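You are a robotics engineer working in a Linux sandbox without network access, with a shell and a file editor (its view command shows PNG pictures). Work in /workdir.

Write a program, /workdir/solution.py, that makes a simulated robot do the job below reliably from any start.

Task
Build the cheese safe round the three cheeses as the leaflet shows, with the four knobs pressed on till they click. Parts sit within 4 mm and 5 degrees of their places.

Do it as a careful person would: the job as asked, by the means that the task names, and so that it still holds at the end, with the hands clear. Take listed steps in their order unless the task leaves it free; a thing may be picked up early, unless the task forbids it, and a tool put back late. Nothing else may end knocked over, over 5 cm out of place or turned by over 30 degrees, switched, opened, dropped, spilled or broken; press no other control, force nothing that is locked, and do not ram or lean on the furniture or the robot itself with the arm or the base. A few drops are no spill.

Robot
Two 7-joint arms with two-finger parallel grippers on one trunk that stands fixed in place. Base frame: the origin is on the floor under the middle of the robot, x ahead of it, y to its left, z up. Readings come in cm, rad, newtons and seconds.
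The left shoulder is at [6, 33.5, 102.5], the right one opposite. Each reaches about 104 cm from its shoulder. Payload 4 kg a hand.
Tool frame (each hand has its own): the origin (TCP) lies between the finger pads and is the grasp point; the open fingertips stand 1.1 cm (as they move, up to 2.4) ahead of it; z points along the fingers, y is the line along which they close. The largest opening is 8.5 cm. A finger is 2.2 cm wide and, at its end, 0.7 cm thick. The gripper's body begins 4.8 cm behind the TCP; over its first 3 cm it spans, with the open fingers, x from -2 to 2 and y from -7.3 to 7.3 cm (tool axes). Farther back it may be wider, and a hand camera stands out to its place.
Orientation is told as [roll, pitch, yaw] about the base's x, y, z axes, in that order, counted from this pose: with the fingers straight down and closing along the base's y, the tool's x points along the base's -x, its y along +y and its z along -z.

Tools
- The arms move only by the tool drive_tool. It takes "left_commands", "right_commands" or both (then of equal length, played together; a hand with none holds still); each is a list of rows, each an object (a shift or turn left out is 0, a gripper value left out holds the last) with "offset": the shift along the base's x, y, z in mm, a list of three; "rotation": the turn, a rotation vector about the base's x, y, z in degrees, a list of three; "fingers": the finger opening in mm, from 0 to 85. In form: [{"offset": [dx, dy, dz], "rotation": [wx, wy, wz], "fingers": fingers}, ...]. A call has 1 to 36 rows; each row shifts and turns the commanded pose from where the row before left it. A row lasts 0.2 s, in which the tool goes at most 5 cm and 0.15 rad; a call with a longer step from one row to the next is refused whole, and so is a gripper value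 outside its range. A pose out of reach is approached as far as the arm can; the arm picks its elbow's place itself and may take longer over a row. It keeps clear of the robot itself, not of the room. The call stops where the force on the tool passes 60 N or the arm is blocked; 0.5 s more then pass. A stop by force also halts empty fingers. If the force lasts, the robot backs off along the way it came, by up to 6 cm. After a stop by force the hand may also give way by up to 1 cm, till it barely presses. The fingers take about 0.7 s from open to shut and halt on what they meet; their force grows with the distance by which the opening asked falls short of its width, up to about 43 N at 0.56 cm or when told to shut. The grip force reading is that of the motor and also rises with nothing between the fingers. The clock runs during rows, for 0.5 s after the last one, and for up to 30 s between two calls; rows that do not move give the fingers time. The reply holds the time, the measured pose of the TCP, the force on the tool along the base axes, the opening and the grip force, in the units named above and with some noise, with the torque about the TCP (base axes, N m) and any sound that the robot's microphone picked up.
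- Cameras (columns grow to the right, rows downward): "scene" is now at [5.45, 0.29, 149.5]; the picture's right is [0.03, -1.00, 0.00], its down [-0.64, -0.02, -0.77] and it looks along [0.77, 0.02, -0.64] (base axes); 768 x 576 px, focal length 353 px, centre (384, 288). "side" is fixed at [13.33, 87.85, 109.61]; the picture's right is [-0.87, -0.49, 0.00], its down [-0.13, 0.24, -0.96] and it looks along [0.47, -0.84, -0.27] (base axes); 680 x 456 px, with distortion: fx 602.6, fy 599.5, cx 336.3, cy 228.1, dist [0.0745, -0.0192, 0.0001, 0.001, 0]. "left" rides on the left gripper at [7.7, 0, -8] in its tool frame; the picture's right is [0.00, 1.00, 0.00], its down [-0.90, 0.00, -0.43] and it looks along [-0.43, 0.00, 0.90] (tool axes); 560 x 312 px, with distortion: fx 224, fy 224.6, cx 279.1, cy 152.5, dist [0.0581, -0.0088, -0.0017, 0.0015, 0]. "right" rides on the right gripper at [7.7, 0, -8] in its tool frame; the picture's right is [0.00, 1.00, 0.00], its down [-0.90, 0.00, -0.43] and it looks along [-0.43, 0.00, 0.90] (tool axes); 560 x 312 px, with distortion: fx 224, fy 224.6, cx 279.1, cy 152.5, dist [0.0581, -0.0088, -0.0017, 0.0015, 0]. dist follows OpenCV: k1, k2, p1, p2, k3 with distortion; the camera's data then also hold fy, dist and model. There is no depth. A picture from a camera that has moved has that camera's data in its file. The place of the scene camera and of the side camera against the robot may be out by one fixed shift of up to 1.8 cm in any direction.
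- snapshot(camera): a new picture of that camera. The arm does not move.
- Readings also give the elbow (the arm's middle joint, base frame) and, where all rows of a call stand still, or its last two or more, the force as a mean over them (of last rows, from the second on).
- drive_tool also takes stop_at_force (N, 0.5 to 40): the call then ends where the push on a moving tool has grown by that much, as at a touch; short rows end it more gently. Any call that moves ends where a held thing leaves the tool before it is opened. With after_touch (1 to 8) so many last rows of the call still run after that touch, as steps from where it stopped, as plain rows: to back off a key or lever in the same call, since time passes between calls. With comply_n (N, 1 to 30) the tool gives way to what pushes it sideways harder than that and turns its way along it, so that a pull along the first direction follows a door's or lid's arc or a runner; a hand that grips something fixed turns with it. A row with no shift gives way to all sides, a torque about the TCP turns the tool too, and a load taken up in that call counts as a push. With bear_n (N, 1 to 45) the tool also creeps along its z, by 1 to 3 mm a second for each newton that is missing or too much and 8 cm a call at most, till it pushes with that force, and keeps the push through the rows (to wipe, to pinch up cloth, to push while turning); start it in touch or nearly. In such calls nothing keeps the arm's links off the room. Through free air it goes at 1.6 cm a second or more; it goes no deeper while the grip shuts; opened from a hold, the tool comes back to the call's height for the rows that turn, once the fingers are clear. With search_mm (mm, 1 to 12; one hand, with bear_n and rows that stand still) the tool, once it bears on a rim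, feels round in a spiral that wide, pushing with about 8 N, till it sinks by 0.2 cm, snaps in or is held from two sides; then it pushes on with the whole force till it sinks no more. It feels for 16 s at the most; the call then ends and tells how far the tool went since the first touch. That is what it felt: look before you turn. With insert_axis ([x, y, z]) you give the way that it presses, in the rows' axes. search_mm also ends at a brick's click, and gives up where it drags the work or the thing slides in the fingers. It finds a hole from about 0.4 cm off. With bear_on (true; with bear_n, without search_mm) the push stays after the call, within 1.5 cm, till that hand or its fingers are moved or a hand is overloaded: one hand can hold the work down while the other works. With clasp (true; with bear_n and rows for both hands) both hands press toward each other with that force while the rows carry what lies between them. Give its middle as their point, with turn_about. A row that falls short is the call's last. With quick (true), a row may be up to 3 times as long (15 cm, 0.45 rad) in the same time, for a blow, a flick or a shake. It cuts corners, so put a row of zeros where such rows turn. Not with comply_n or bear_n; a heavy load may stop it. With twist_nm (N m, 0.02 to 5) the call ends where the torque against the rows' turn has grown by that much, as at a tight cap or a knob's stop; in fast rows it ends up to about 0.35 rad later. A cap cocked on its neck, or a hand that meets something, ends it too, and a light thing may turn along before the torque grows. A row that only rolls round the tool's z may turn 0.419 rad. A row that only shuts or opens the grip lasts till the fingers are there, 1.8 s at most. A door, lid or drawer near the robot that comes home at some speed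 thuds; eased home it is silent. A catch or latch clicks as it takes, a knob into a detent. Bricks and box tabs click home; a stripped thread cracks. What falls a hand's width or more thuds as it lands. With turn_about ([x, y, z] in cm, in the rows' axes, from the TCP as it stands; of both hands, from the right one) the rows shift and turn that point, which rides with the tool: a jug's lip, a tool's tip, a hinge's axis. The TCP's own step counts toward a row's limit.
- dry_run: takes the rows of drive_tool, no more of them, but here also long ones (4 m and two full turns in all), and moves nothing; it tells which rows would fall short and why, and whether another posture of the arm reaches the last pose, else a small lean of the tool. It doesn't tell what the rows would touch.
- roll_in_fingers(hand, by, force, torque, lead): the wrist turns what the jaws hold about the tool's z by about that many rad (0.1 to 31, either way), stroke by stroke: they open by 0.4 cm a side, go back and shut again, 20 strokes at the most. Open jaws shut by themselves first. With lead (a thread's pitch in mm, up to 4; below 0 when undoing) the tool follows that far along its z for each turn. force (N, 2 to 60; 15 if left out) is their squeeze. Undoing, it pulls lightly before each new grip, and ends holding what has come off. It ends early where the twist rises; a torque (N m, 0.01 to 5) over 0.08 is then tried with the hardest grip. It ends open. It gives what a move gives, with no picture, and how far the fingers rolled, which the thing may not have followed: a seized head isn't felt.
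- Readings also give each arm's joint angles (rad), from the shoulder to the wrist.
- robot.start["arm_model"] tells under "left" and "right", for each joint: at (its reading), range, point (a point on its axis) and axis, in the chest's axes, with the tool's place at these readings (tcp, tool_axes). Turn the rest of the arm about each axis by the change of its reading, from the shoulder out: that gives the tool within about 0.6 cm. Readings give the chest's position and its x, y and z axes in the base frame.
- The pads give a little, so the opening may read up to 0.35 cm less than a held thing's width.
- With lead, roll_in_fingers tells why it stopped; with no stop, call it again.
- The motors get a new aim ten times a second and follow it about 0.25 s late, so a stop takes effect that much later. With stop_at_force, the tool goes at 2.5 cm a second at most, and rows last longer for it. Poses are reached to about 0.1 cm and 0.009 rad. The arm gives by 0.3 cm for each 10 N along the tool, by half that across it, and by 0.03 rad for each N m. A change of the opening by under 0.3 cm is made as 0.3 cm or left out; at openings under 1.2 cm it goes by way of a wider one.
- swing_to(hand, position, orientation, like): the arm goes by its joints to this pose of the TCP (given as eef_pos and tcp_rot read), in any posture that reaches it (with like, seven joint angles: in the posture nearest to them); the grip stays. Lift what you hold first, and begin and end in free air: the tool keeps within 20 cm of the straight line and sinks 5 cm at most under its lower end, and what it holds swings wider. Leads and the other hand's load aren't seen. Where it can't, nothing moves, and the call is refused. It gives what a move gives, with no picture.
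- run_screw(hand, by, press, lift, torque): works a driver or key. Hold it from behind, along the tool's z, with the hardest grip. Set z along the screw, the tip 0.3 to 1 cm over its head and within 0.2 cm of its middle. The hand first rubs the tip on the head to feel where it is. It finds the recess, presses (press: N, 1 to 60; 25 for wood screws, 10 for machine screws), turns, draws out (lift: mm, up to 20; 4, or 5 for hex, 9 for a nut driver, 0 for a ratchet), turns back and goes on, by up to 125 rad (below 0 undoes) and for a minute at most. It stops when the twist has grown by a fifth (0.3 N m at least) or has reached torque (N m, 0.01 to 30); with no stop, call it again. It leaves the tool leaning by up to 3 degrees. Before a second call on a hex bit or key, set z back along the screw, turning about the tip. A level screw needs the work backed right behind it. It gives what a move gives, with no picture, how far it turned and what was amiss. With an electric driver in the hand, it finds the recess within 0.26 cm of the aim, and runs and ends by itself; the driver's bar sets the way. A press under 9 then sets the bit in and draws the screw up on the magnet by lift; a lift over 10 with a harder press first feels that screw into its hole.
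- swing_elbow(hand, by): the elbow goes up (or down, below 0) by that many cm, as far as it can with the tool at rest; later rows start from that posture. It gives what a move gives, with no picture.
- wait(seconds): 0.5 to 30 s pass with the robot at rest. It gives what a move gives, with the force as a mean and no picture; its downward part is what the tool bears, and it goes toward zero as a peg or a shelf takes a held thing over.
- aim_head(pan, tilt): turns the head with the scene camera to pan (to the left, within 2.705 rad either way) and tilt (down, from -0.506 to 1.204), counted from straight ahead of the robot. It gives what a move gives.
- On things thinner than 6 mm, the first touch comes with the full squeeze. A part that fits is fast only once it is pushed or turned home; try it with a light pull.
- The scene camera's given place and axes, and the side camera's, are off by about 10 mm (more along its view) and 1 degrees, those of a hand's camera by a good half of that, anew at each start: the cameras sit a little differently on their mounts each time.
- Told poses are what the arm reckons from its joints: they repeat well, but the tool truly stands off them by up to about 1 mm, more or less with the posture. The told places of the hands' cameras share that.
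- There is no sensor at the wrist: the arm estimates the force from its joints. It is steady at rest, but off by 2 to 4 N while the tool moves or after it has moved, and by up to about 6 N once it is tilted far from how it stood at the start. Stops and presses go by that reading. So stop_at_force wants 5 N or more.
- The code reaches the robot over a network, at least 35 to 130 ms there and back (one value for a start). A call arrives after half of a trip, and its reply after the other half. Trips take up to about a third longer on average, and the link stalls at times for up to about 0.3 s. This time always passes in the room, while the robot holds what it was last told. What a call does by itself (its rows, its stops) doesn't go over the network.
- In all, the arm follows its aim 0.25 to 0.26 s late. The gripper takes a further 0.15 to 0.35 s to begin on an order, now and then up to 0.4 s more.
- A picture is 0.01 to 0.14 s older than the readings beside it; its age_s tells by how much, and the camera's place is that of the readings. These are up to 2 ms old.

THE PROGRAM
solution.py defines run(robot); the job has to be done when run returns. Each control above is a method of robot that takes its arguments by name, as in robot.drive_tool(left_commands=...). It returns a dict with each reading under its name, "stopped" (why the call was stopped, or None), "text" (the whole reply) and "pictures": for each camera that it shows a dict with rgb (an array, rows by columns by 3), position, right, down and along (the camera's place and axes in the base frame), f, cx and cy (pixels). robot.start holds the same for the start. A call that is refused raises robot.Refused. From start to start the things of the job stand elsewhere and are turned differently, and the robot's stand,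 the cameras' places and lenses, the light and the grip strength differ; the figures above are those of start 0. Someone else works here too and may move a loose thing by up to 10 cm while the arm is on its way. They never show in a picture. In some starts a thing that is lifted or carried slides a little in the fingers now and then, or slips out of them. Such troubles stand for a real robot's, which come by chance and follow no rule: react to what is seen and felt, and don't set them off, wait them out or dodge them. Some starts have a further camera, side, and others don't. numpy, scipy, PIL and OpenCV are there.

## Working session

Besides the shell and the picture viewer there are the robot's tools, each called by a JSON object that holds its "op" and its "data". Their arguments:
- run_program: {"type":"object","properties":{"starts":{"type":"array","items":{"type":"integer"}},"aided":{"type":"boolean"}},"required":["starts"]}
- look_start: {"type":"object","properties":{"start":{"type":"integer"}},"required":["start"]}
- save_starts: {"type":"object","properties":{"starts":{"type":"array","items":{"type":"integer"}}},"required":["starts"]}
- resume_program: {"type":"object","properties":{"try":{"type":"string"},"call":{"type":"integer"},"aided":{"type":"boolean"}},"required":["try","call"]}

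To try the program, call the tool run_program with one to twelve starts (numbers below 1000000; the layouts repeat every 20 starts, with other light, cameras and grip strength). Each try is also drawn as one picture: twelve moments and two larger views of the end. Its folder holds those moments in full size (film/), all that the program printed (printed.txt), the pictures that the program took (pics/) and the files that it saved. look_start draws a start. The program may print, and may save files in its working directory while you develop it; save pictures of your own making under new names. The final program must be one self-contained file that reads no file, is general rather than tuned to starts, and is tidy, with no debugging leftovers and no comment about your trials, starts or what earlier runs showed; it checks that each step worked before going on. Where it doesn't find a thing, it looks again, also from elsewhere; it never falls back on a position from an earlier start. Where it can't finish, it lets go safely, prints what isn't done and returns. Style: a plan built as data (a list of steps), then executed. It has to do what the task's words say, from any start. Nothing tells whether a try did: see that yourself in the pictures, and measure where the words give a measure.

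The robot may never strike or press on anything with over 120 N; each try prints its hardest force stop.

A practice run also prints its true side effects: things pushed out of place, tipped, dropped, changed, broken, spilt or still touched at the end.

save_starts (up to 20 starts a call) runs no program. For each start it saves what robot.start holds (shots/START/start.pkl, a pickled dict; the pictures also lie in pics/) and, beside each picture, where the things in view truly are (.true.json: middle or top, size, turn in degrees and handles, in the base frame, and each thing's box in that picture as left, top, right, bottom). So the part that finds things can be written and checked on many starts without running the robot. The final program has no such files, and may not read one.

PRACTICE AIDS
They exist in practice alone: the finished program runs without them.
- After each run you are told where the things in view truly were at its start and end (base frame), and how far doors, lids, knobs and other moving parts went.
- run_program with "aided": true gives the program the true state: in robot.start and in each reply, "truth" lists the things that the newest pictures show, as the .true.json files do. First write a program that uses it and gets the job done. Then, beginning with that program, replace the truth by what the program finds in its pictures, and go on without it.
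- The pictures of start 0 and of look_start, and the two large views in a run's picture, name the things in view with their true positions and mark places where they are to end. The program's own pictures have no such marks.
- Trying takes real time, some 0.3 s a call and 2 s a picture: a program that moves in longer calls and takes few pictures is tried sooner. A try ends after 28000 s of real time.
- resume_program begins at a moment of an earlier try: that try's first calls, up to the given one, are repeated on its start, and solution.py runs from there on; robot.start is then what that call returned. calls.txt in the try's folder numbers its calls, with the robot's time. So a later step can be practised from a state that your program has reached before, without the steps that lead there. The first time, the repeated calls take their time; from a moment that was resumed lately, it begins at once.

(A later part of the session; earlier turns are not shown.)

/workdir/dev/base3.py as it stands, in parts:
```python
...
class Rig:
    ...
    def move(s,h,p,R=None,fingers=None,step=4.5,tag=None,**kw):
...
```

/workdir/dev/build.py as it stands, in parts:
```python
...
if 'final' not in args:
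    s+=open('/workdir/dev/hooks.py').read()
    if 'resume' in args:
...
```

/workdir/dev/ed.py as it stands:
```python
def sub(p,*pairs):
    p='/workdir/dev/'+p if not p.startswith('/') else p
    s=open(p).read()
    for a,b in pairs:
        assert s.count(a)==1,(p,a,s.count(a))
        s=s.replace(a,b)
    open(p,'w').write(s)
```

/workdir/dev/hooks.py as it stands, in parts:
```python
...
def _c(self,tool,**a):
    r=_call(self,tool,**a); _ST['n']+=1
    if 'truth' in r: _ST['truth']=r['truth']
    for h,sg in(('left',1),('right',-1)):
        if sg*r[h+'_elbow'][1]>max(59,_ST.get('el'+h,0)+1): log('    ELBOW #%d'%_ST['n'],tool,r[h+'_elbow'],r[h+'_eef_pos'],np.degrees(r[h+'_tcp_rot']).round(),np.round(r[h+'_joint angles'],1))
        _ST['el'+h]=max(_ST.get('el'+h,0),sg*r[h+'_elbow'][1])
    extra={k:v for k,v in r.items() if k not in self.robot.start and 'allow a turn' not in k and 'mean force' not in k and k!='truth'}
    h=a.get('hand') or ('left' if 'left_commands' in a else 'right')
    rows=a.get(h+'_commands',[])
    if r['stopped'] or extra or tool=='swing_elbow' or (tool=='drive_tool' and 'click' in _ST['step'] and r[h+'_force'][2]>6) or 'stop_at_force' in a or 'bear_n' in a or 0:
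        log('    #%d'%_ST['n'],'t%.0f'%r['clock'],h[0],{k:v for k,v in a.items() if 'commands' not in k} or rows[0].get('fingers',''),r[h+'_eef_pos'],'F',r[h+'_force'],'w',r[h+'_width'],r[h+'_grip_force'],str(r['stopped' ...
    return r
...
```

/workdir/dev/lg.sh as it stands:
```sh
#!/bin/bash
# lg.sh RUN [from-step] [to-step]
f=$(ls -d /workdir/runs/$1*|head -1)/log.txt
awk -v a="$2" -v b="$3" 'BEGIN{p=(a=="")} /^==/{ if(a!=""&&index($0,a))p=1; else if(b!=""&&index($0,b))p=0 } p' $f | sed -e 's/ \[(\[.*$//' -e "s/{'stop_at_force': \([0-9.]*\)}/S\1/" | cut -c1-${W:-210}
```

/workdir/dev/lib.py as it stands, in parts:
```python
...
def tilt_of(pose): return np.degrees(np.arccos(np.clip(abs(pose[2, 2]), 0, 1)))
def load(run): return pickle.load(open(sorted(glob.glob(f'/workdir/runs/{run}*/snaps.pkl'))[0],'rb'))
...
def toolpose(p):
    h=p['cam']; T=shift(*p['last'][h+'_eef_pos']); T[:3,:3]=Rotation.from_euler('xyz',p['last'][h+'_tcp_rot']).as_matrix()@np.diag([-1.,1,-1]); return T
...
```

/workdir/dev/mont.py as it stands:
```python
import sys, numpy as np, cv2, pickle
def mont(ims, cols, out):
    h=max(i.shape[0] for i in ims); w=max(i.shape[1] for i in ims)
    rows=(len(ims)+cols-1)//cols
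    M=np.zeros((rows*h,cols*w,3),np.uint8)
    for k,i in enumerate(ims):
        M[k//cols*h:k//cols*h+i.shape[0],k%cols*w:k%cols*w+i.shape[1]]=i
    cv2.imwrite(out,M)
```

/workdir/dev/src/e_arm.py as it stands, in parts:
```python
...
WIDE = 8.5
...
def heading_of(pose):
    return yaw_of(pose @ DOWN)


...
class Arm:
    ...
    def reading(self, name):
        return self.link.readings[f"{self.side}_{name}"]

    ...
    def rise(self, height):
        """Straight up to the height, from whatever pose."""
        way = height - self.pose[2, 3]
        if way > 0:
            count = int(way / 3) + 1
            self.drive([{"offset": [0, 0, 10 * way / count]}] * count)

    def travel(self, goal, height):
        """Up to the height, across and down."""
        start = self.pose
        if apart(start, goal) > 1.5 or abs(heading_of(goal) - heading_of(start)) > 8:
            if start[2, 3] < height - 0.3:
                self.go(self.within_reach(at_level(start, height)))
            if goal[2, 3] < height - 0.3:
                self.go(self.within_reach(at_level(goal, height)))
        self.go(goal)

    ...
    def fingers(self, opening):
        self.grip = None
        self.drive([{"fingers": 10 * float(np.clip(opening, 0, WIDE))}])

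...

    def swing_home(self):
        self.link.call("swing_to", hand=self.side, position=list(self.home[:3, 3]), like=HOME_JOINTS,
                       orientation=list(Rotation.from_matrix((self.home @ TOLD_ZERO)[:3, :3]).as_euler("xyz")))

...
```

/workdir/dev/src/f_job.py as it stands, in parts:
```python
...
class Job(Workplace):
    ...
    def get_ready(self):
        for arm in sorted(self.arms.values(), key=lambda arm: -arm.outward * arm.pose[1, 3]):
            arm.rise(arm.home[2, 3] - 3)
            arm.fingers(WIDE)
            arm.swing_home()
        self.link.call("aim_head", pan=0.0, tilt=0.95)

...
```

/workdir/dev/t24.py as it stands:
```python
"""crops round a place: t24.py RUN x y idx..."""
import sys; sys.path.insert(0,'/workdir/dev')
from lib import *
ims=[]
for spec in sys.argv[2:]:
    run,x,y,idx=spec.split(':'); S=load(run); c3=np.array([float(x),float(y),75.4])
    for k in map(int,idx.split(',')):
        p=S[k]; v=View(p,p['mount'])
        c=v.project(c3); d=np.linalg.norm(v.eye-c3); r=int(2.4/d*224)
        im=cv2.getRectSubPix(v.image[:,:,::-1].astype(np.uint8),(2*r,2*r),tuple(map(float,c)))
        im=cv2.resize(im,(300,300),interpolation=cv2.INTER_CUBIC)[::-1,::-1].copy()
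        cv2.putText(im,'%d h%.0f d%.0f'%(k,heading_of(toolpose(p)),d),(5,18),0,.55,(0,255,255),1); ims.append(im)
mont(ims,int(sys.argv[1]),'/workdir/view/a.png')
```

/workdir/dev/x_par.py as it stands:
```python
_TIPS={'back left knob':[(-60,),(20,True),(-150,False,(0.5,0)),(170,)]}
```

```bash
cd /workdir; cat > /tmp/t.py <<'E'
import sys; sys.path.insert(0,'/workdir/dev')
from lib import *
st=pickle.load(open('/workdir/runs/030_start14/states.pkl','rb'))[0]
print(st['model']['right']['range'], st['model']['left']['range'])
for p in load('035'): print(p['call'],np.round(p['last']['right_joint angles'],1),p['last']['right_eef_pos'],round(heading_of(toolpose(p))),round(tilt_of(toolpose(p))),p['last']['right_elbow'])
for f in sorted(glob.glob('/workdir/runs/0[23]*/snaps.pkl'))[-24:]:
    S=pickle.load(open(f,'rb')); 
    if not S: continue
    out=[]
    for h in('left','right'):
        J=np.array([p['last'][h+'_joint angles'] for p in S]); E=np.array([p['last'][h+'_elbow'] for p in S])
        out.append('%s j1 %.1f..%.1f j2 %.1f j3 %.1f..%.1f j5 %.1f..%.1f j7 %.1f..%.1f el %.0f'%(h[0],J[:,0].min(),J[:,0].max(),J[:,1].min(),J[:,2].min(),J[:,2].max(),J[:,4].min(),J[:,4].max(),J[:,6].min(),J[:,6].max(),abs(E[:,1]).max()))
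    print(f.split('/')[-2],*out)
E
python3 /tmp/t.py
```

```text
[[-3.05433, 3.05433], [-2.19911, 2.19911], [-3.05433, 3.05433], [0.03491, 2.53073], [-3.05433, 3.05433], [-2.04204, 2.04204], [-3.05433, 3.05433]] [[-3.05433, 3.05433], [-2.19911, 2.19911], [-3.05433, 3.05433], [0.03491, 2.53073], [-3.05433, 3.05433], [-2.04204, 2.04204], [-3.05433, 3.05433]]
604 [-0.2  0.7  0.   1.7  0.1  1.2  0.2] [37.48, -42.72, 83.43] 0 30 [33.0, -38.5, 134.28]
608 [-0.2  0.8  0.   1.7  0.1  1.1  0.2] [37.66, -42.86, 77.27] 0 30 [36.6, -39.21, 130.71]
627 [ 0.6  0.3  0.3  2.1  0.7  1.1 -2.4] [36.68, -41.19, 94.54] -90 42 [17.7, -25.39, 142.2]
634 [0.3 0.5 0.5 2.2 0.  0.6 1.2] [36.57, -42.91, 83.89] 61 15 [24.69, -27.49, 139.79]
641 [ 0.   0.6  0.5  2.  -0.3  0.9  0.3] [36.49, -42.71, 83.89] -14 15 [28.31, -32.7, 138.19]
646 [-0.   0.5  0.7  2.1 -0.7  0.9 -0.3] [36.72, -42.59, 83.85] -83 15 [27.58, -34.1, 138.6]
653 [ 0.1  0.7  0.4  1.7 -0.2  1.2  0.3] [38.42, -37.6, 83.38] 0 30 [34.3, -29.6, 133.39]
657 [ 0.1  0.9  0.4  1.7 -0.2  1.1  0.3] [38.57, -37.74, 77.44] 0 30 [37.69, -29.4, 129.88]
682 [ 2.7 -0.5  2.5  2.2  0.8  0.8  0.7] [37.49, -37.78, 83.93] 87 15 [23.98, -40.3, 139.89]
688 [ 2.6 -0.6  2.5  2.   0.5  1.  -0.1] [37.33, -37.64, 83.82] 12 15 [26.39, -44.2, 137.61]
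693 [ 2.4 -0.5  2.6  2.1  0.1  0.8 -0.9] [37.45, -37.41, 83.93] -59 15 [22.5, -46.3, 138.9]
699 [ 2.2 -0.7  2.6  2.  -0.1  0.9 -0.8] [37.64, -38.3, 83.56] -75 30 [22.9, -52.49, 135.8]
703 [ 2.2 -0.8  2.7  2.  -0.1  0.8 -0.8] [37.79, -38.52, 77.48] -76 30 [26.3, -55.5, 131.7]
028_start2 l j1 -0.4..1.1 j2 0.0 j3 -0.4..0.7 j5 -0.5..0.7 j7 -2.1..1.7 el 39 r j1 -0.5..1.2 j2 0.0 j3 -0.6..0.6 j5 -0.3..0.5 j7 -2.2..1.8 el 41
028_start3 l j1 -0.3..1.3 j2 0.1 j3 -0.4..0.5 j5 -0.4..0.4 j7 -2.2..2.3 el 38 r j1 -0.3..1.1 j2 0.0 j3 -0.4..0.6 j5 -0.4..0.6 j7 -2.1..1.8 el 38
028_start5 l j1 -0.4..1.3 j2 0.0 j3 -0.4..0.6 j5 -0.4..0.6 j7 -2.3..2.1 el 38 r j1 -0.6..1.3 j2 0.0 j3 -0.7..0.6 j5 -0.3..0.6 j7 -2.2..1.9 el 44
029_start0 l j1 -0.3..1.0 j2 0.0 j3 -0.3..0.6 j5 -0.5..0.5 j7 -2.0..1.8 el 42 r j1 -0.4..1.2 j2 0.0 j3 -0.6..0.6 j5 -0.4..0.3 j7 -2.2..1.7 el 44
029_start17 l j1 -0.2..1.4 j2 0.1 j3 -0.4..0.7 j5 -0.5..0.4 j7 -2.3..2.2 el 34 r j1 -1.1..1.2 j2 0.1 j3 -1.0..0.6 j5 -0.4..0.8 j7 -2.3..2.1 el 52
029_start3 l j1 -1.3..1.3 j2 0.1 j3 -1.2..0.5 j5 -0.4..0.4 j7 -2.6..2.3 el 40 r j1 -0.5..1.1 j2 0.0 j3 -0.6..0.6 j5 -0.4..0.7 j7 -2.0..1.8 el 44
029_start4 l j1 -0.3..1.1 j2 0.0 j3 -0.4..0.6 j5 -0.6..0.3 j7 -2.3..1.8 el 40 r j1 -0.4..0.9 j2 0.0 j3 -0.6..0.5 j5 -0.3..0.4 j7 -2.0..1.7 el 44
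030_start1 l j1 -0.2..1.1 j2 0.0 j3 -0.3..0.6 j5 -0.6..0.5 j7 -2.4..1.7 el 38 r j1 -0.5..1.2 j2 0.0 j3 -0.6..0.6 j5 -0.6..0.4 j7 -2.1..2.0 el 42
030_start11 l j1 -0.3..1.1 j2 0.0 j3 -0.4..0.6 j5 -0.6..0.6 j7 -2.3..1.7 el 38 r j1 -0.4..1.2 j2 0.0 j3 -0.6..0.6 j5 -0.4..0.5 j7 -2.2..1.8 el 41
030_start12 l j1 -0.4..1.0 j2 0.0 j3 -0.4..0.6 j5 -0.5..0.7 j7 -2.1..1.8 el 41 r j1 -0.3..1.2 j2 0.1 j3 -0.5..0.6 j5 -0.4..0.3 j7 -2.3..1.7 el 41
030_start13 l j1 -0.3..1.1 j2 0.0 j3 -0.5..0.5 j5 -0.4..0.4 j7 -2.4..1.6 el 39 r j1 -0.4..1.1 j2 0.0 j3 -0.6..0.5 j5 -0.3..0.4 j7 -2.1..1.6 el 42
030_start14 l j1 -0.7..1.2 j2 0.1 j3 -0.5..0.5 j5 -0.4..0.4 j7 -2.4..1.4 el 39 r j1 -0.6..1.0 j2 0.0 j3 -0.6..0.5 j5 -0.4..0.7 j7 -2.1..1.7 el 45
030_start15 l j1 -0.4..1.1 j2 0.0 j3 -0.4..0.6 j5 -0.5..0.6 j7 -2.1..1.8 el 42 r j1 -0.3..1.2 j2 0.0 j3 -0.5..0.5 j5 -0.3..0.5 j7 -2.2..1.4 el 42
030_start16 l j1 -0.3..0.9 j2 0.0 j3 -0.2..1.1 j5 -0.8..0.0 j7 -2.2..1.5 el 34 r j1 -0.3..0.8 j2 0.0 j3 -0.4..0.7 j5 -0.4..0.2 j7 -2.1..1.6 el 35
030_start18 l j1 -0.3..1.0 j2 0.0 j3 -0.4..0.5 j5 -0.4..0.4 j7 -2.2..2.1 el 42 r j1 -0.3..1.0 j2 0.0 j3 -0.5..0.6 j5 -0.5..0.3 j7 -2.0..1.8 el 42
030_start6 l j1 -0.5..1.3 j2 0.1 j3 -0.5..0.5 j5 -0.4..0.5 j7 -2.4..1.3 el 35 r j1 -0.4..1.1 j2 0.1 j3 -0.3..0.6 j5 -0.4..0.6 j7 -2.0..2.1 el 42
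030_start7 l j1 -0.2..1.1 j2 0.0 j3 -0.4..0.5 j5 -0.4..0.2 j7 -2.2..1.4 el 36 r j1 -0.4..1.0 j2 0.1 j3 -0.5..0.5 j5 -0.4..0.4 j7 -2.1..2.0 el 42
030_start8 l j1 -0.3..1.0 j2 0.0 j3 -0.3..0.6 j5 -0.5..0.6 j7 -2.2..1.8 el 40 r j1 -0.6..1.2 j2 -0.0 j3 -0.7..0.4 j5 -0.3..0.6 j7 -2.2..1.7 el 43
030_start9 l j1 -1.1..1.2 j2 0.1 j3 -0.9..0.4 j5 -0.3..0.4 j7 -2.4..1.5 el 38 r j1 -1.3..1.0 j2 -0.0 j3 -1.1..0.5 j5 -0.4..0.7 j7 -2.3..2.1 el 49
031_start14 l j1 -0.6..-0.6 j2 0.1 j3 -0.3..-0.3 j5 0.0..0.0 j7 0.3..0.3 el 35 r j1 -0.6..0.5 j2 0.4 j3 -0.6..-0.4 j5 0.3..0.6 j7 -0.5..0.2 el 44
032_start14 l j1 -0.6..-0.6 j2 0.1 j3 -0.3..-0.3 j5 0.0..0.0 j7 0.3..0.3 el 35 r j1 -1.3..2.7 j2 -0.4 j3 -0.9..2.7 j5 -0.7..0.8 j7 -2.2..2.3 el 50
033_start14 l j1 -0.6..-0.6 j2 0.1 j3 -0.3..-0.3 j5 0.0..0.0 j7 0.3..0.3 el 35 r j1 -0.9..2.3 j2 -0.5 j3 -0.3..2.7 j5 -0.8..0.8 j7 -2.7..2.4 el 50
034_start14 l j1 -0.6..-0.6 j2 0.1 j3 -0.3..-0.3 j5 0.0..0.0 j7 0.3..0.3 el 35 r j1 -1.0..3.0 j2 -0.8 j3 -0.7..2.8 j5 -0.8..0.9 j7 -2.7..2.4 el 58
035_start14 l j1 -0.6..-0.6 j2 0.1 j3 -0.3..-0.3 j5 0.0..0.0 j7 0.3..0.3 el 35 r j1 -0.2..2.7 j2 -0.8 j3 0.0..2.7 j5 -0.7..0.8 j7 -2.4..1.2 el 56
```

```bash
cd /workdir/dev; python3 - <<'E'
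import sys; sys.path.insert(0,'/workdir/dev')
from ed import sub
sub('src/e_arm.py',
("""    def travel(self, goal, height):
        \"\"\"Up to the height, across and down.\"\"\"
        start = self.pose
""","""    def untwist(self):
        \"\"\"An upper arm that has passed the upright may leave the shoulder turned round, with no room to move.\"\"\"
        if abs(np.array(self.reading("joint angles"))[[0, 2]]).max() > 1.9:
            self.swing_home()

    def travel(self, goal, height):
        \"\"\"Up to the height, across and down.\"\"\"
        self.untwist()
        start = self.pose
"""),
("""    def swing_home(self):
""","""    def swing_home(self):
        self.rise(self.home[2, 3] - 3)
"""))
sub('src/f_job.py',("""            arm.rise(arm.home[2, 3] - 3)
            arm.fingers(WIDE)
            arm.swing_home()""","""            arm.swing_home()
            arm.fingers(WIDE)"""))
sub('hooks.py',("tool=='swing_elbow'","tool in('swing_elbow','swing_to')"))
E
cd ..; python3 dev/build.py resume 030_start14 "back left knob" dev/x_tip.py dev/x_par.py
```

```text
030_start14 call 598 press on the back left knob
1844 lines
```

{"op": "resume_program", "data": {"try": "030_start14", "call": 598, "aided": true}}

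```text
start 14: the program ran to its end; ended at 2076 s after 997 calls; force stops 0; side effects: none; picture: runs/036_start14/film.png
truly, at the start (base frame, cm): cheese safe floor middle [54.2, -5.8, 75.3], turned -79.0 degrees; grooved post middle [45.4, -28.5, 81.4], turned -99.0 degrees; grooved post middle [44.6, -33.6, 81.4], turned -9.0 degrees; grooved post middle [43.8, -38.7, 81.4], turned -99.0 degrees; grooved post middle [43.0, -43.9, 81.4], turned -9.0 degrees; gauze panel middle [50.2, -37.1, 79.3], turned -99.0 degrees; gauze panel middle [54.2, -37.8, 79.3], turned -99.0 degrees; gauze panel middle [58.1, -38.4, 79.3], turned -99.0 degrees; sliding gauze door middle [62.4, -39.1, 81.1], turned -99.0 degrees; small camembert middle [40.2, 34.3, 75.7], turned 10.0 degrees; blue cheese wedge middle [41.5, 26.7, 76.0], turned 10.0 degrees; waxed gouda block middle [42.7, 19.9, 75.7], turned 10.0 degrees; cheese safe roof middle [56.9, 29.8, 76.5], turned -80.0 degrees; brass knob middle [39.3, -27.5, 75.4], turned -99.0 degrees; brass knob middle [38.5, -32.6, 75.4], turned -99.0 degrees; brass knob middle [37.7, -37.8, 75.4], turned -99.0 degrees
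truly, at the end (base frame, cm): cheese safe floor middle [54.2, -5.8, 75.3], turned -79.0 degrees; grooved post middle [60.0, 2.6, 81.9], turned 10.0 degrees; grooved post middle [45.8, -0.1, 81.9], turned 101.0 degrees; grooved post middle [62.7, -11.5, 81.9], turned -79.0 degrees; grooved post middle [48.5, -14.2, 81.9], turned -169.0 degrees; gauze panel middle [52.9, 1.3, 81.5], turned -169.0 degrees; gauze panel middle [61.3, -4.5, 81.5], turned -79.0 degrees; gauze panel middle [55.6, -12.8, 81.5], turned -169.0 degrees; sliding gauze door middle [47.2, -7.2, 83.3], turned -79.0 degrees; small camembert middle [56.1, -2.6, 77.9], turned 20.0 degrees; blue cheese wedge middle [57.2, -8.7, 78.2], turned 11.0 degrees; waxed gouda block middle [50.8, -6.3, 77.9], turned 100.0 degrees; cheese safe roof middle [54.3, -5.8, 88.7], turned -79.0 degrees; brass knob middle [60.5, 3.3, 88.9], turned -102.0 degrees; brass knob middle [63.4, -12.0, 88.9], turned 54.0 degrees; brass knob middle [40.4, -37.1, 75.4], turned -86.0 degrees
EXC AttributeError("'float' object has no attribute 'round'") press on the front right knob
```

```bash
cd /workdir; W=170 bash dev/lg.sh 036 | grep -v "^    #.* S[0-9]\|'by'" | grep -v " safe \| inspect \|hypo\|squeeze" | head -170
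```

```text
== press on the back left knob  (call 598, 0 s real)
  p0 near knob [0.16 -0.15 -0.01 | 0.0 0.0 0.0] 0.81 (36.88 -42.89 74.35 y-0.0 t0.0)
  p1 twoview [0.14 0.02 0.17 | 0.0 0.0 0.0] 0.74 (37.02 -42.87 74.52 y-0.0 t0.0) last 0.77
  PUTDOWN (36.72 -43.73 75.43 y-90.0 t72.0)
  TIPPED
  p5 SURVEY 0.77 [('lying', '(36.67 -42.66 74.47 y87.3 t0.0)')]
  p6 near knob [0.18 -0.13 0.06 | 0.0 0.0 0.0] 0.87 (37.74 -37.73 74.41 y-0.0 t0.0)
  p7 twoview [0.07 -0.00 0.08 | 0.0 0.0 0.0] 0.86 (37.82 -37.73 74.50 y-0.0 t0.0) last 0.87
    settle 5 [ 0.   -0.05 -0.06] J [ 0.9  0.8  0.5  2.3  0.9  0.5 -2.8]
  PUTDOWN (37.82 -38.57 75.43 y-75.0 t72.0)
    #687 t903 r {'hand': 'right', 'position': [np.float64(37.66), np.float64(-41.9), np.float64(107.97)], 'like': [0, 0.3, 0, 1.5, 0, 1.35, 0], 'orientation': [np.float64
  p10 SURVEY 0.84 [('lying', '(37.36 -37.54 74.48 y105.4 t0.0)')]
  p11 near knob [0.18 0.01 -0.00 | 0.0 0.0 -0.7] 0.74 (37.41 -37.71 74.47 y-75.3 t0.0)
  p12 twoview [0.02 0.01 0.01 | 0.0 0.0 0.0] 0.92 (37.43 -37.72 74.49 y-75.3 t0.0) last 0.94
  PUTDOWN (37.82 -38.57 75.43 y-75.0 t72.0)
  TIPPED
    #734 t969 r {'hand': 'right', 'position': [np.float64(37.66), np.float64(-41.9), np.float64(107.97)], 'like': [0, 0.3, 0, 1.5, 0, 1.35, 0], 'orientation': [np.float64
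  p16 SURVEY 0.79 [('upturned', '(37.41 -37.31 74.57 y0.1 t2.4)')]
  p17 near knob [0.04 -0.10 -0.01 | 0.0 0.0 0.0] 0.85 (38.58 -32.61 74.40 y-0.0 t0.0)
  p18 twoview [0.05 0.01 0.06 | 0.0 0.0 0.0] 0.82 (38.63 -32.60 74.46 y-0.0 t0.0) last 0.85
  PUTDOWN (38.79 -33.47 75.43 y-105.0 t72.0)
  TIPPED
  p22 SURVEY 0.85 [('lying', '(39.06 -32.56 74.46 y74.0 t0.0)')]
  p23 near knob [0.12 -0.13 0.04 | 0.0 0.0 0.0] 0.87 (39.37 -27.47 74.38 y-0.0 t0.0)
  p24 twoview [0.05 0.01 0.06 | 0.0 0.0 0.0] 0.82 (39.43 -27.46 74.44 y-0.0 t0.0) last 0.80
  PUTDOWN (38.76 -26.48 75.43 y120.0 t72.0)
  TIPPED
  p28 SURVEY 0.78 [('lying', '(39.35 -27.38 74.46 y-59.7 t0.0)')]
  choose (39.35 -27.38 74.46 y-59.7 t0.0) pick h-60 lean 30 pitch 0 -> h-60 cost 6.0
  p29 near knob [-0.12 0.02 -0.09 | 0.0 0.0 0.9] 0.86 (39.31 -27.26 74.38 y-58.9 t0.0)
  p30 twoview [0.07 0.01 0.07 | 0.0 0.0 -0.2] 0.89 (39.35 -27.32 74.45 y-59.0 t0.0) last 0.87
  PUTDOWN (39.76 -28.20 75.43 y-59.7 t72.0)
  p33 SURVEY 0.71 [('upturned', '(39.19 -27.20 74.21 y0.0 t1.3)')]
  choose (39.19 -27.20 74.21 y0.0 t1.3) pick h0 lean 30 pitch 0 -> h-60 cost 6.2
  p34 near knob [0.07 -0.01 0.12 | 0.0 0.0 -0.0] 0.86 (39.14 -27.18 74.34 y0.0 t5.8)
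  p35 twoview [-0.05 0.02 -0.05 | 0.5 -0.4 -0.0] 0.73 (39.09 -27.15 74.29 y0.0 t5.5) last 0.66
  PUTDOWN (39.75 -28.20 75.43 y-60.0 t72.0)
  p38 SURVEY 0.81 [('lying', '(39.08 -27.10 74.50 y119.7 t0.0)')]
  choose (39.08 -27.10 74.50 y119.7 t0.0) pick h120 lean 30 pitch 0 -> h120 cost 6.0
  p39 near knob [-0.18 -0.00 -0.19 | 0.0 0.0 -0.7] 0.88 (39.16 -27.25 74.31 y119.0 t0.0)
  p40 twoview [0.11 0.02 0.11 | 0.0 0.0 0.3] 0.90 (39.10 -27.16 74.42 y119.2 t0.0) last 0.89
  PUTDOWN (38.76 -26.47 75.43 y119.7 t72.0)
  p43 SURVEY 0.73 [('upturned', '(39.46 -27.58 74.24 y0.0 t0.6)')]
  choose (39.46 -27.58 74.24 y0.0 t0.6) pick h0 lean 30 pitch 0 -> h-60 cost 6.2
  p44 near knob [0.03 -0.00 0.04 | 0.0 0.0 -0.0] 0.85 (39.39 -27.55 74.29 y0.0 t5.5)
  p45 twoview [-0.03 0.01 -0.02 | -0.6 -1.3 -0.0] 0.78 (39.38 -27.55 74.26 y0.0 t4.2) last 0.72
  PUTDOWN (39.75 -28.20 75.43 y-60.0 t72.0)
  TROUBLE Trouble('no knob could be taken up the right way')
== press on the back left knob  (call 1002, 301 s real)
  p48 SURVEY 0.78 [('lying', '(39.01 -27.07 74.51 y119.4 t0.0)')]
  choose (39.01 -27.07 74.51 y119.4 t0.0) pick h119 lean 30 pitch 0 -> h119 cost 6.0
  p49 near knob [-0.18 -0.02 -0.19 | 0.0 0.0 -0.6] 0.89 (39.12 -27.22 74.31 y118.8 t0.0)
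  p50 twoview [0.15 0.02 0.16 | 0.0 0.0 0.3] 0.88 (39.03 -27.10 74.48 y119.1 t0.0) last 0.89
  PUTDOWN (38.76 -26.47 75.43 y119.4 t72.0)
  p53 SURVEY 0.84 [('upright', '(39.35 -27.49 74.47 y-0.0 t0.0)')]
  choose (39.35 -27.49 74.47 y-0.0 t0.0) pick h45 lean 0 pitch 0 -> h55 cost 0.0
  p54 near knob [-0.07 -0.03 -0.08 | 0.0 0.0 0.0] 0.74 (39.28 -27.51 74.39 y-0.0 t0.0)
  p55 twoview [0.04 0.00 0.03 | 0.0 0.0 0.0] 0.77 (39.32 -27.51 74.42 y-0.0 t0.0) last 0.79
  p56 held [0.05 -0.05 -0.04 | -0.1 0.0 -0.0] 0.85 0.85
    #1107 t1458 r  [60.45, 3.41, 92.32] F [-0.5, 0.1, 14.4] w 0.0 16.2  {'heard': 'snap'}
== press on the back right knob  (call 1114, 384 s real)
  choose (39.06 -32.56 74.46 y74.0 t0.0) pick h74 lean 30 pitch 0 -> h74 cost 6.0
  p59 near knob [-0.16 -0.01 -0.15 | 0.0 0.0 -1.4] 0.98 (39.02 -32.72 74.31 y72.6 t0.0)
  p60 twoview [0.16 -0.00 0.18 | 0.0 0.0 0.1] 0.88 (39.07 -32.57 74.48 y72.8 t0.0) last 0.88
  PUTDOWN (39.60 -26.55 75.43 y74.0 t72.0)
  p63 SURVEY 0.74 [('upturned', '(39.19 -27.61 74.25 y0.1 t2.0)')]
  choose (39.19 -27.61 74.25 y0.1 t2.0) pick h0 lean 30 pitch 0 -> h-60 cost 6.2
  p64 near knob [0.07 -0.00 0.08 | 0.0 0.0 -0.0] 0.87 (39.16 -27.57 74.33 y0.1 t5.5)
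  p65 twoview [-0.04 0.02 -0.03 | 1.5 0.2 -0.0] 0.74 (39.11 -27.52 74.31 y0.1 t6.1) last 0.72
  PUTDOWN (39.82 -28.37 75.43 y-59.9 t72.0)
  p68 SURVEY 0.77 [('lying', '(39.41 -27.09 74.49 y120.9 t0.0)')]
  choose (39.41 -27.09 74.49 y120.9 t0.0) pick h121 lean 30 pitch 0 -> h121 cost 6.0
  p69 near knob [-0.14 -0.01 -0.20 | 0.0 0.0 -1.7] 0.88 (39.49 -27.21 74.30 y119.2 t0.0)
  p70 twoview [0.14 0.02 0.14 | 0.0 0.0 1.3] 0.86 (39.41 -27.10 74.43 y120.5 t0.0) last 0.84
  PUTDOWN (38.81 -26.65 75.43 y120.9 t72.0)
  p73 SURVEY 0.74 [('upturned', '(39.41 -27.58 74.25 y-0.0 t0.0)')]
  choose (39.41 -27.58 74.25 y-0.0 t0.0) pick h-0 lean 30 pitch 0 -> h-60 cost 6.2
  p74 near knob [0.07 -0.04 0.04 | 0.0 0.0 -0.0] 0.80 (39.38 -27.61 74.30 y-0.0 t5.2)
  p75 twoview [-0.00 0.04 0.01 | 1.9 0.8 -0.0] 0.67 (39.36 -27.54 74.31 y-0.0 t6.5) last 0.70
    settle 5 [-0.04  0.03 -0.04] J [ 1.   0.8  0.3  2.2  1.   0.6 -2.8]
  PUTDOWN (39.82 -28.37 75.43 y-60.0 t72.0)
  TROUBLE Trouble('no knob could be taken up the right way')
== press on the back right knob  (call 1283, 496 s real)
  p78 SURVEY 0.78 [('lying', '(39.14 -27.20 74.49 y119.7 t0.0)')]
  choose (39.14 -27.20 74.49 y119.7 t0.0) pick h120 lean 30 pitch 0 -> h120 cost 6.0
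  p79 near knob [-0.17 -0.00 -0.19 | 0.0 0.0 -1.3] 0.88 (39.23 -27.35 74.30 y118.5 t0.0)
  p80 twoview [0.12 0.01 0.12 | 0.0 0.0 1.0] 0.90 (39.17 -27.26 74.42 y119.5 t0.0) last 0.89
    settle 6 [-0.04  0.    0.03] J [-0.4  0.9 -0.1  1.8 -0.4  1.1  2.7]
  PUTDOWN (38.83 -26.64 75.43 y119.7 t72.0)
  p83 SURVEY 0.83 [('upright', '(39.39 -27.70 74.44 y-0.0 t0.0)')]
  choose (39.39 -27.70 74.44 y-0.0 t0.0) pick h135 lean 0 pitch 0 -> h146 cost 0.0
  p84 near knob [0.04 -0.05 -0.08 | 0.0 0.0 0.0] 0.62 (39.43 -27.75 74.36 y-0.0 t0.0)
  p85 twoview [-0.00 0.01 0.02 | 0.0 0.0 0.0] 0.78 (39.43 -27.74 74.38 y-0.0 t0.0) last 0.78
  p86 held [-0.02 -0.00 -0.07 | -0.0 0.0 -0.0] 0.94 0.94
    settle 5 [ 0.05 -0.04  0.02] J [ 0.3  0.8 -0.2  1.   0.1  1.3  2.1]
    #1398 t1829 r  [63.53, -11.98, 92.24] F [-2.2, -1.2, 15.2] w 0.0 15.7  {'heard': 'snap'}
== press on the front left knob  (call 1405, 588 s real)
  choose (36.67 -42.66 74.47 y87.3 t0.0) pick h87 lean 30 pitch 0 -> h87 cost 6.0
  p89 near knob [-0.22 -0.01 -0.18 | 0.0 0.0 0.5] 0.92 (36.66 -42.88 74.29 y87.8 t0.0)
  p90 twoview [0.09 0.00 0.09 | 0.0 0.0 -0.6] 0.81 (36.66 -42.78 74.37 y87.2 t0.0) last 0.73
    settle 5 [-0.05  0.04 -0.  ] J [-0.3  0.8  0.2  2.1 -1.   1.   3. ]
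  PUTDOWN (39.47 -26.74 75.43 y87.3 t72.0)
  p93 SURVEY 0.83 [('upright', '(39.44 -28.05 74.46 y-0.0 t0.0)')]
  choose (39.44 -28.05 74.46 y-0.0 t0.0) pick h90 lean 0 pitch 0 -> h101 cost 0.0
  p94 near knob [-0.03 -0.04 -0.08 | 0.0 0.0 0.0] 0.75 (39.41 -28.09 74.38 y-0.0 t0.0)
  p95 twoview [0.01 0.03 0.08 | 0.0 0.0 0.0] 0.81 (39.41 -28.06 74.46 y-0.0 t0.0) last 0.79
  p96 held [0.10 -0.09 -0.11 | 0.0 -0.0 -0.0] 0.86 0.86
    #1495 t1948 r  [45.15, 0.47, 92.25] F [-3.5, -1.0, 15.5] w 0.0 16.5  {'heard': 'snap'}
== press on the front right knob  (call 1502, 661 s real)
  choose (37.41 -37.31 74.57 y0.1 t2.4) pick h0 lean 30 pitch 0 -> h-60 cost 6.2
  p99 near knob [-0.12 0.00 -0.07 | 0.0 0.0 -0.0] 0.83 (37.25 -37.25 74.50 y0.1 t4.1)
  p100 twoview [0.10 0.02 0.10 | -0.8 -0.9 0.0] 0.83 (37.37 -37.25 74.60 y0.1 t3.0) last 0.89
  PUTDOWN (39.91 -28.93 75.43 y-59.9 t72.0)
  p103 SURVEY 0.8 [('lying', '(38.99 -27.97 74.48 y-58.9 t0.0)')]
  choose (38.99 -27.97 74.48 y-58.9 t0.0) pick h-59 lean 30 pitch 0 -> h-59 cost 6.0
  p104 near knob [-0.08 0.03 -0.10 | 0.0 0.0 1.7] 0.86 (38.97 -27.89 74.38 y-57.2 t0.0)
  p105 twoview [0.12 -0.00 0.13 | 0.0 0.0 -1.1] 0.91 (39.03 -27.99 74.51 y-58.3 t0.0) last 0.87
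  PUTDOWN (39.93 -28.92 75.43 y-58.9 t72.0)
Traceback (most recent call last):
  File "solution.py", line 1814, in run
    try: _run(robot)
         ~~~~^^^^^^^
  File "solution.py", line 1702, in run
    trouble = carry_out(job, step)
  File "solution.py", line 1692, in carry_out
    step.action(job, *step.arguments)
    ~~~~~~~~~~~^^^^^^^^^^^^^^^^^^^^^^
  File "solution.py", line 1808, in act
    try: return getattr(Job,st.action.__name__)(job,*a)
                ~~~~~~~~~~~~~~~~~~~~~~~~~~~~~~~^^^^^^^^
  File "solution.py", line 1841, in fasten
    _fasten(job,name)
    ~~~~~~~^^^^^^^^^^
  File "solution.py", line 1563, in fasten
    self.build_in(name)
    ~~~~~~~~~~~~~^^^^^^
  File "solution.py", line 1555, in build_in
    grasp = self.fetch(name)
  File "solution.py", line 1406, in fetch
    self.pick(name)
    ~~~~~~~~~^^^^^^
  File "solution.py", line 1383, in pick
    grasp, view = self.approach(name)
                  ~~~~~~~~~~~~~^^^^^^
  File "solution.py", line 1346, in approach
    self.survey(knob)
    ~~~~~~~~~~~^^^^^^
  File "solution.py", line 1749, in g
    _ST['fits']=[]; r=f(self,*a,**k); after(self,r,*a,**k); return r
                                      ~~~~~^^^^^^^^^^^^^^^
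  File "solution.py", line 1772, in <lambda>
    _wrap(Job,'survey',lambda s,r,k: log('  p%d'%_ST['pic'],'SURVEY',_ST["fits"][-1].support.round(2),[({UPTURNED_KNOB:'upturned',LYING_KNOB:'lying',KNOB:'upright'}.get(p
                                                                     ^^^^^^^^^^^^^^^^^^^^^^^^^^^^^
AttributeError: 'float' object has no attribute 'round'

elbows 34.93 54.71 calls 1595 real 722
```

```bash
cd /workdir; sed -i 's/_ST\["fits"\]\[-1\].support.round(2),//' dev/hooks.py; python3 dev/t24.py 9 036:37.4:-37.3:14,15,16 036:39.2:-27.3:31,32,33,41,42,43,51,52,53,61,62,63,71,72,73,81,82,83 036:39.3:-28:91,92,93,101,102,103
```

```text
(no output)
```

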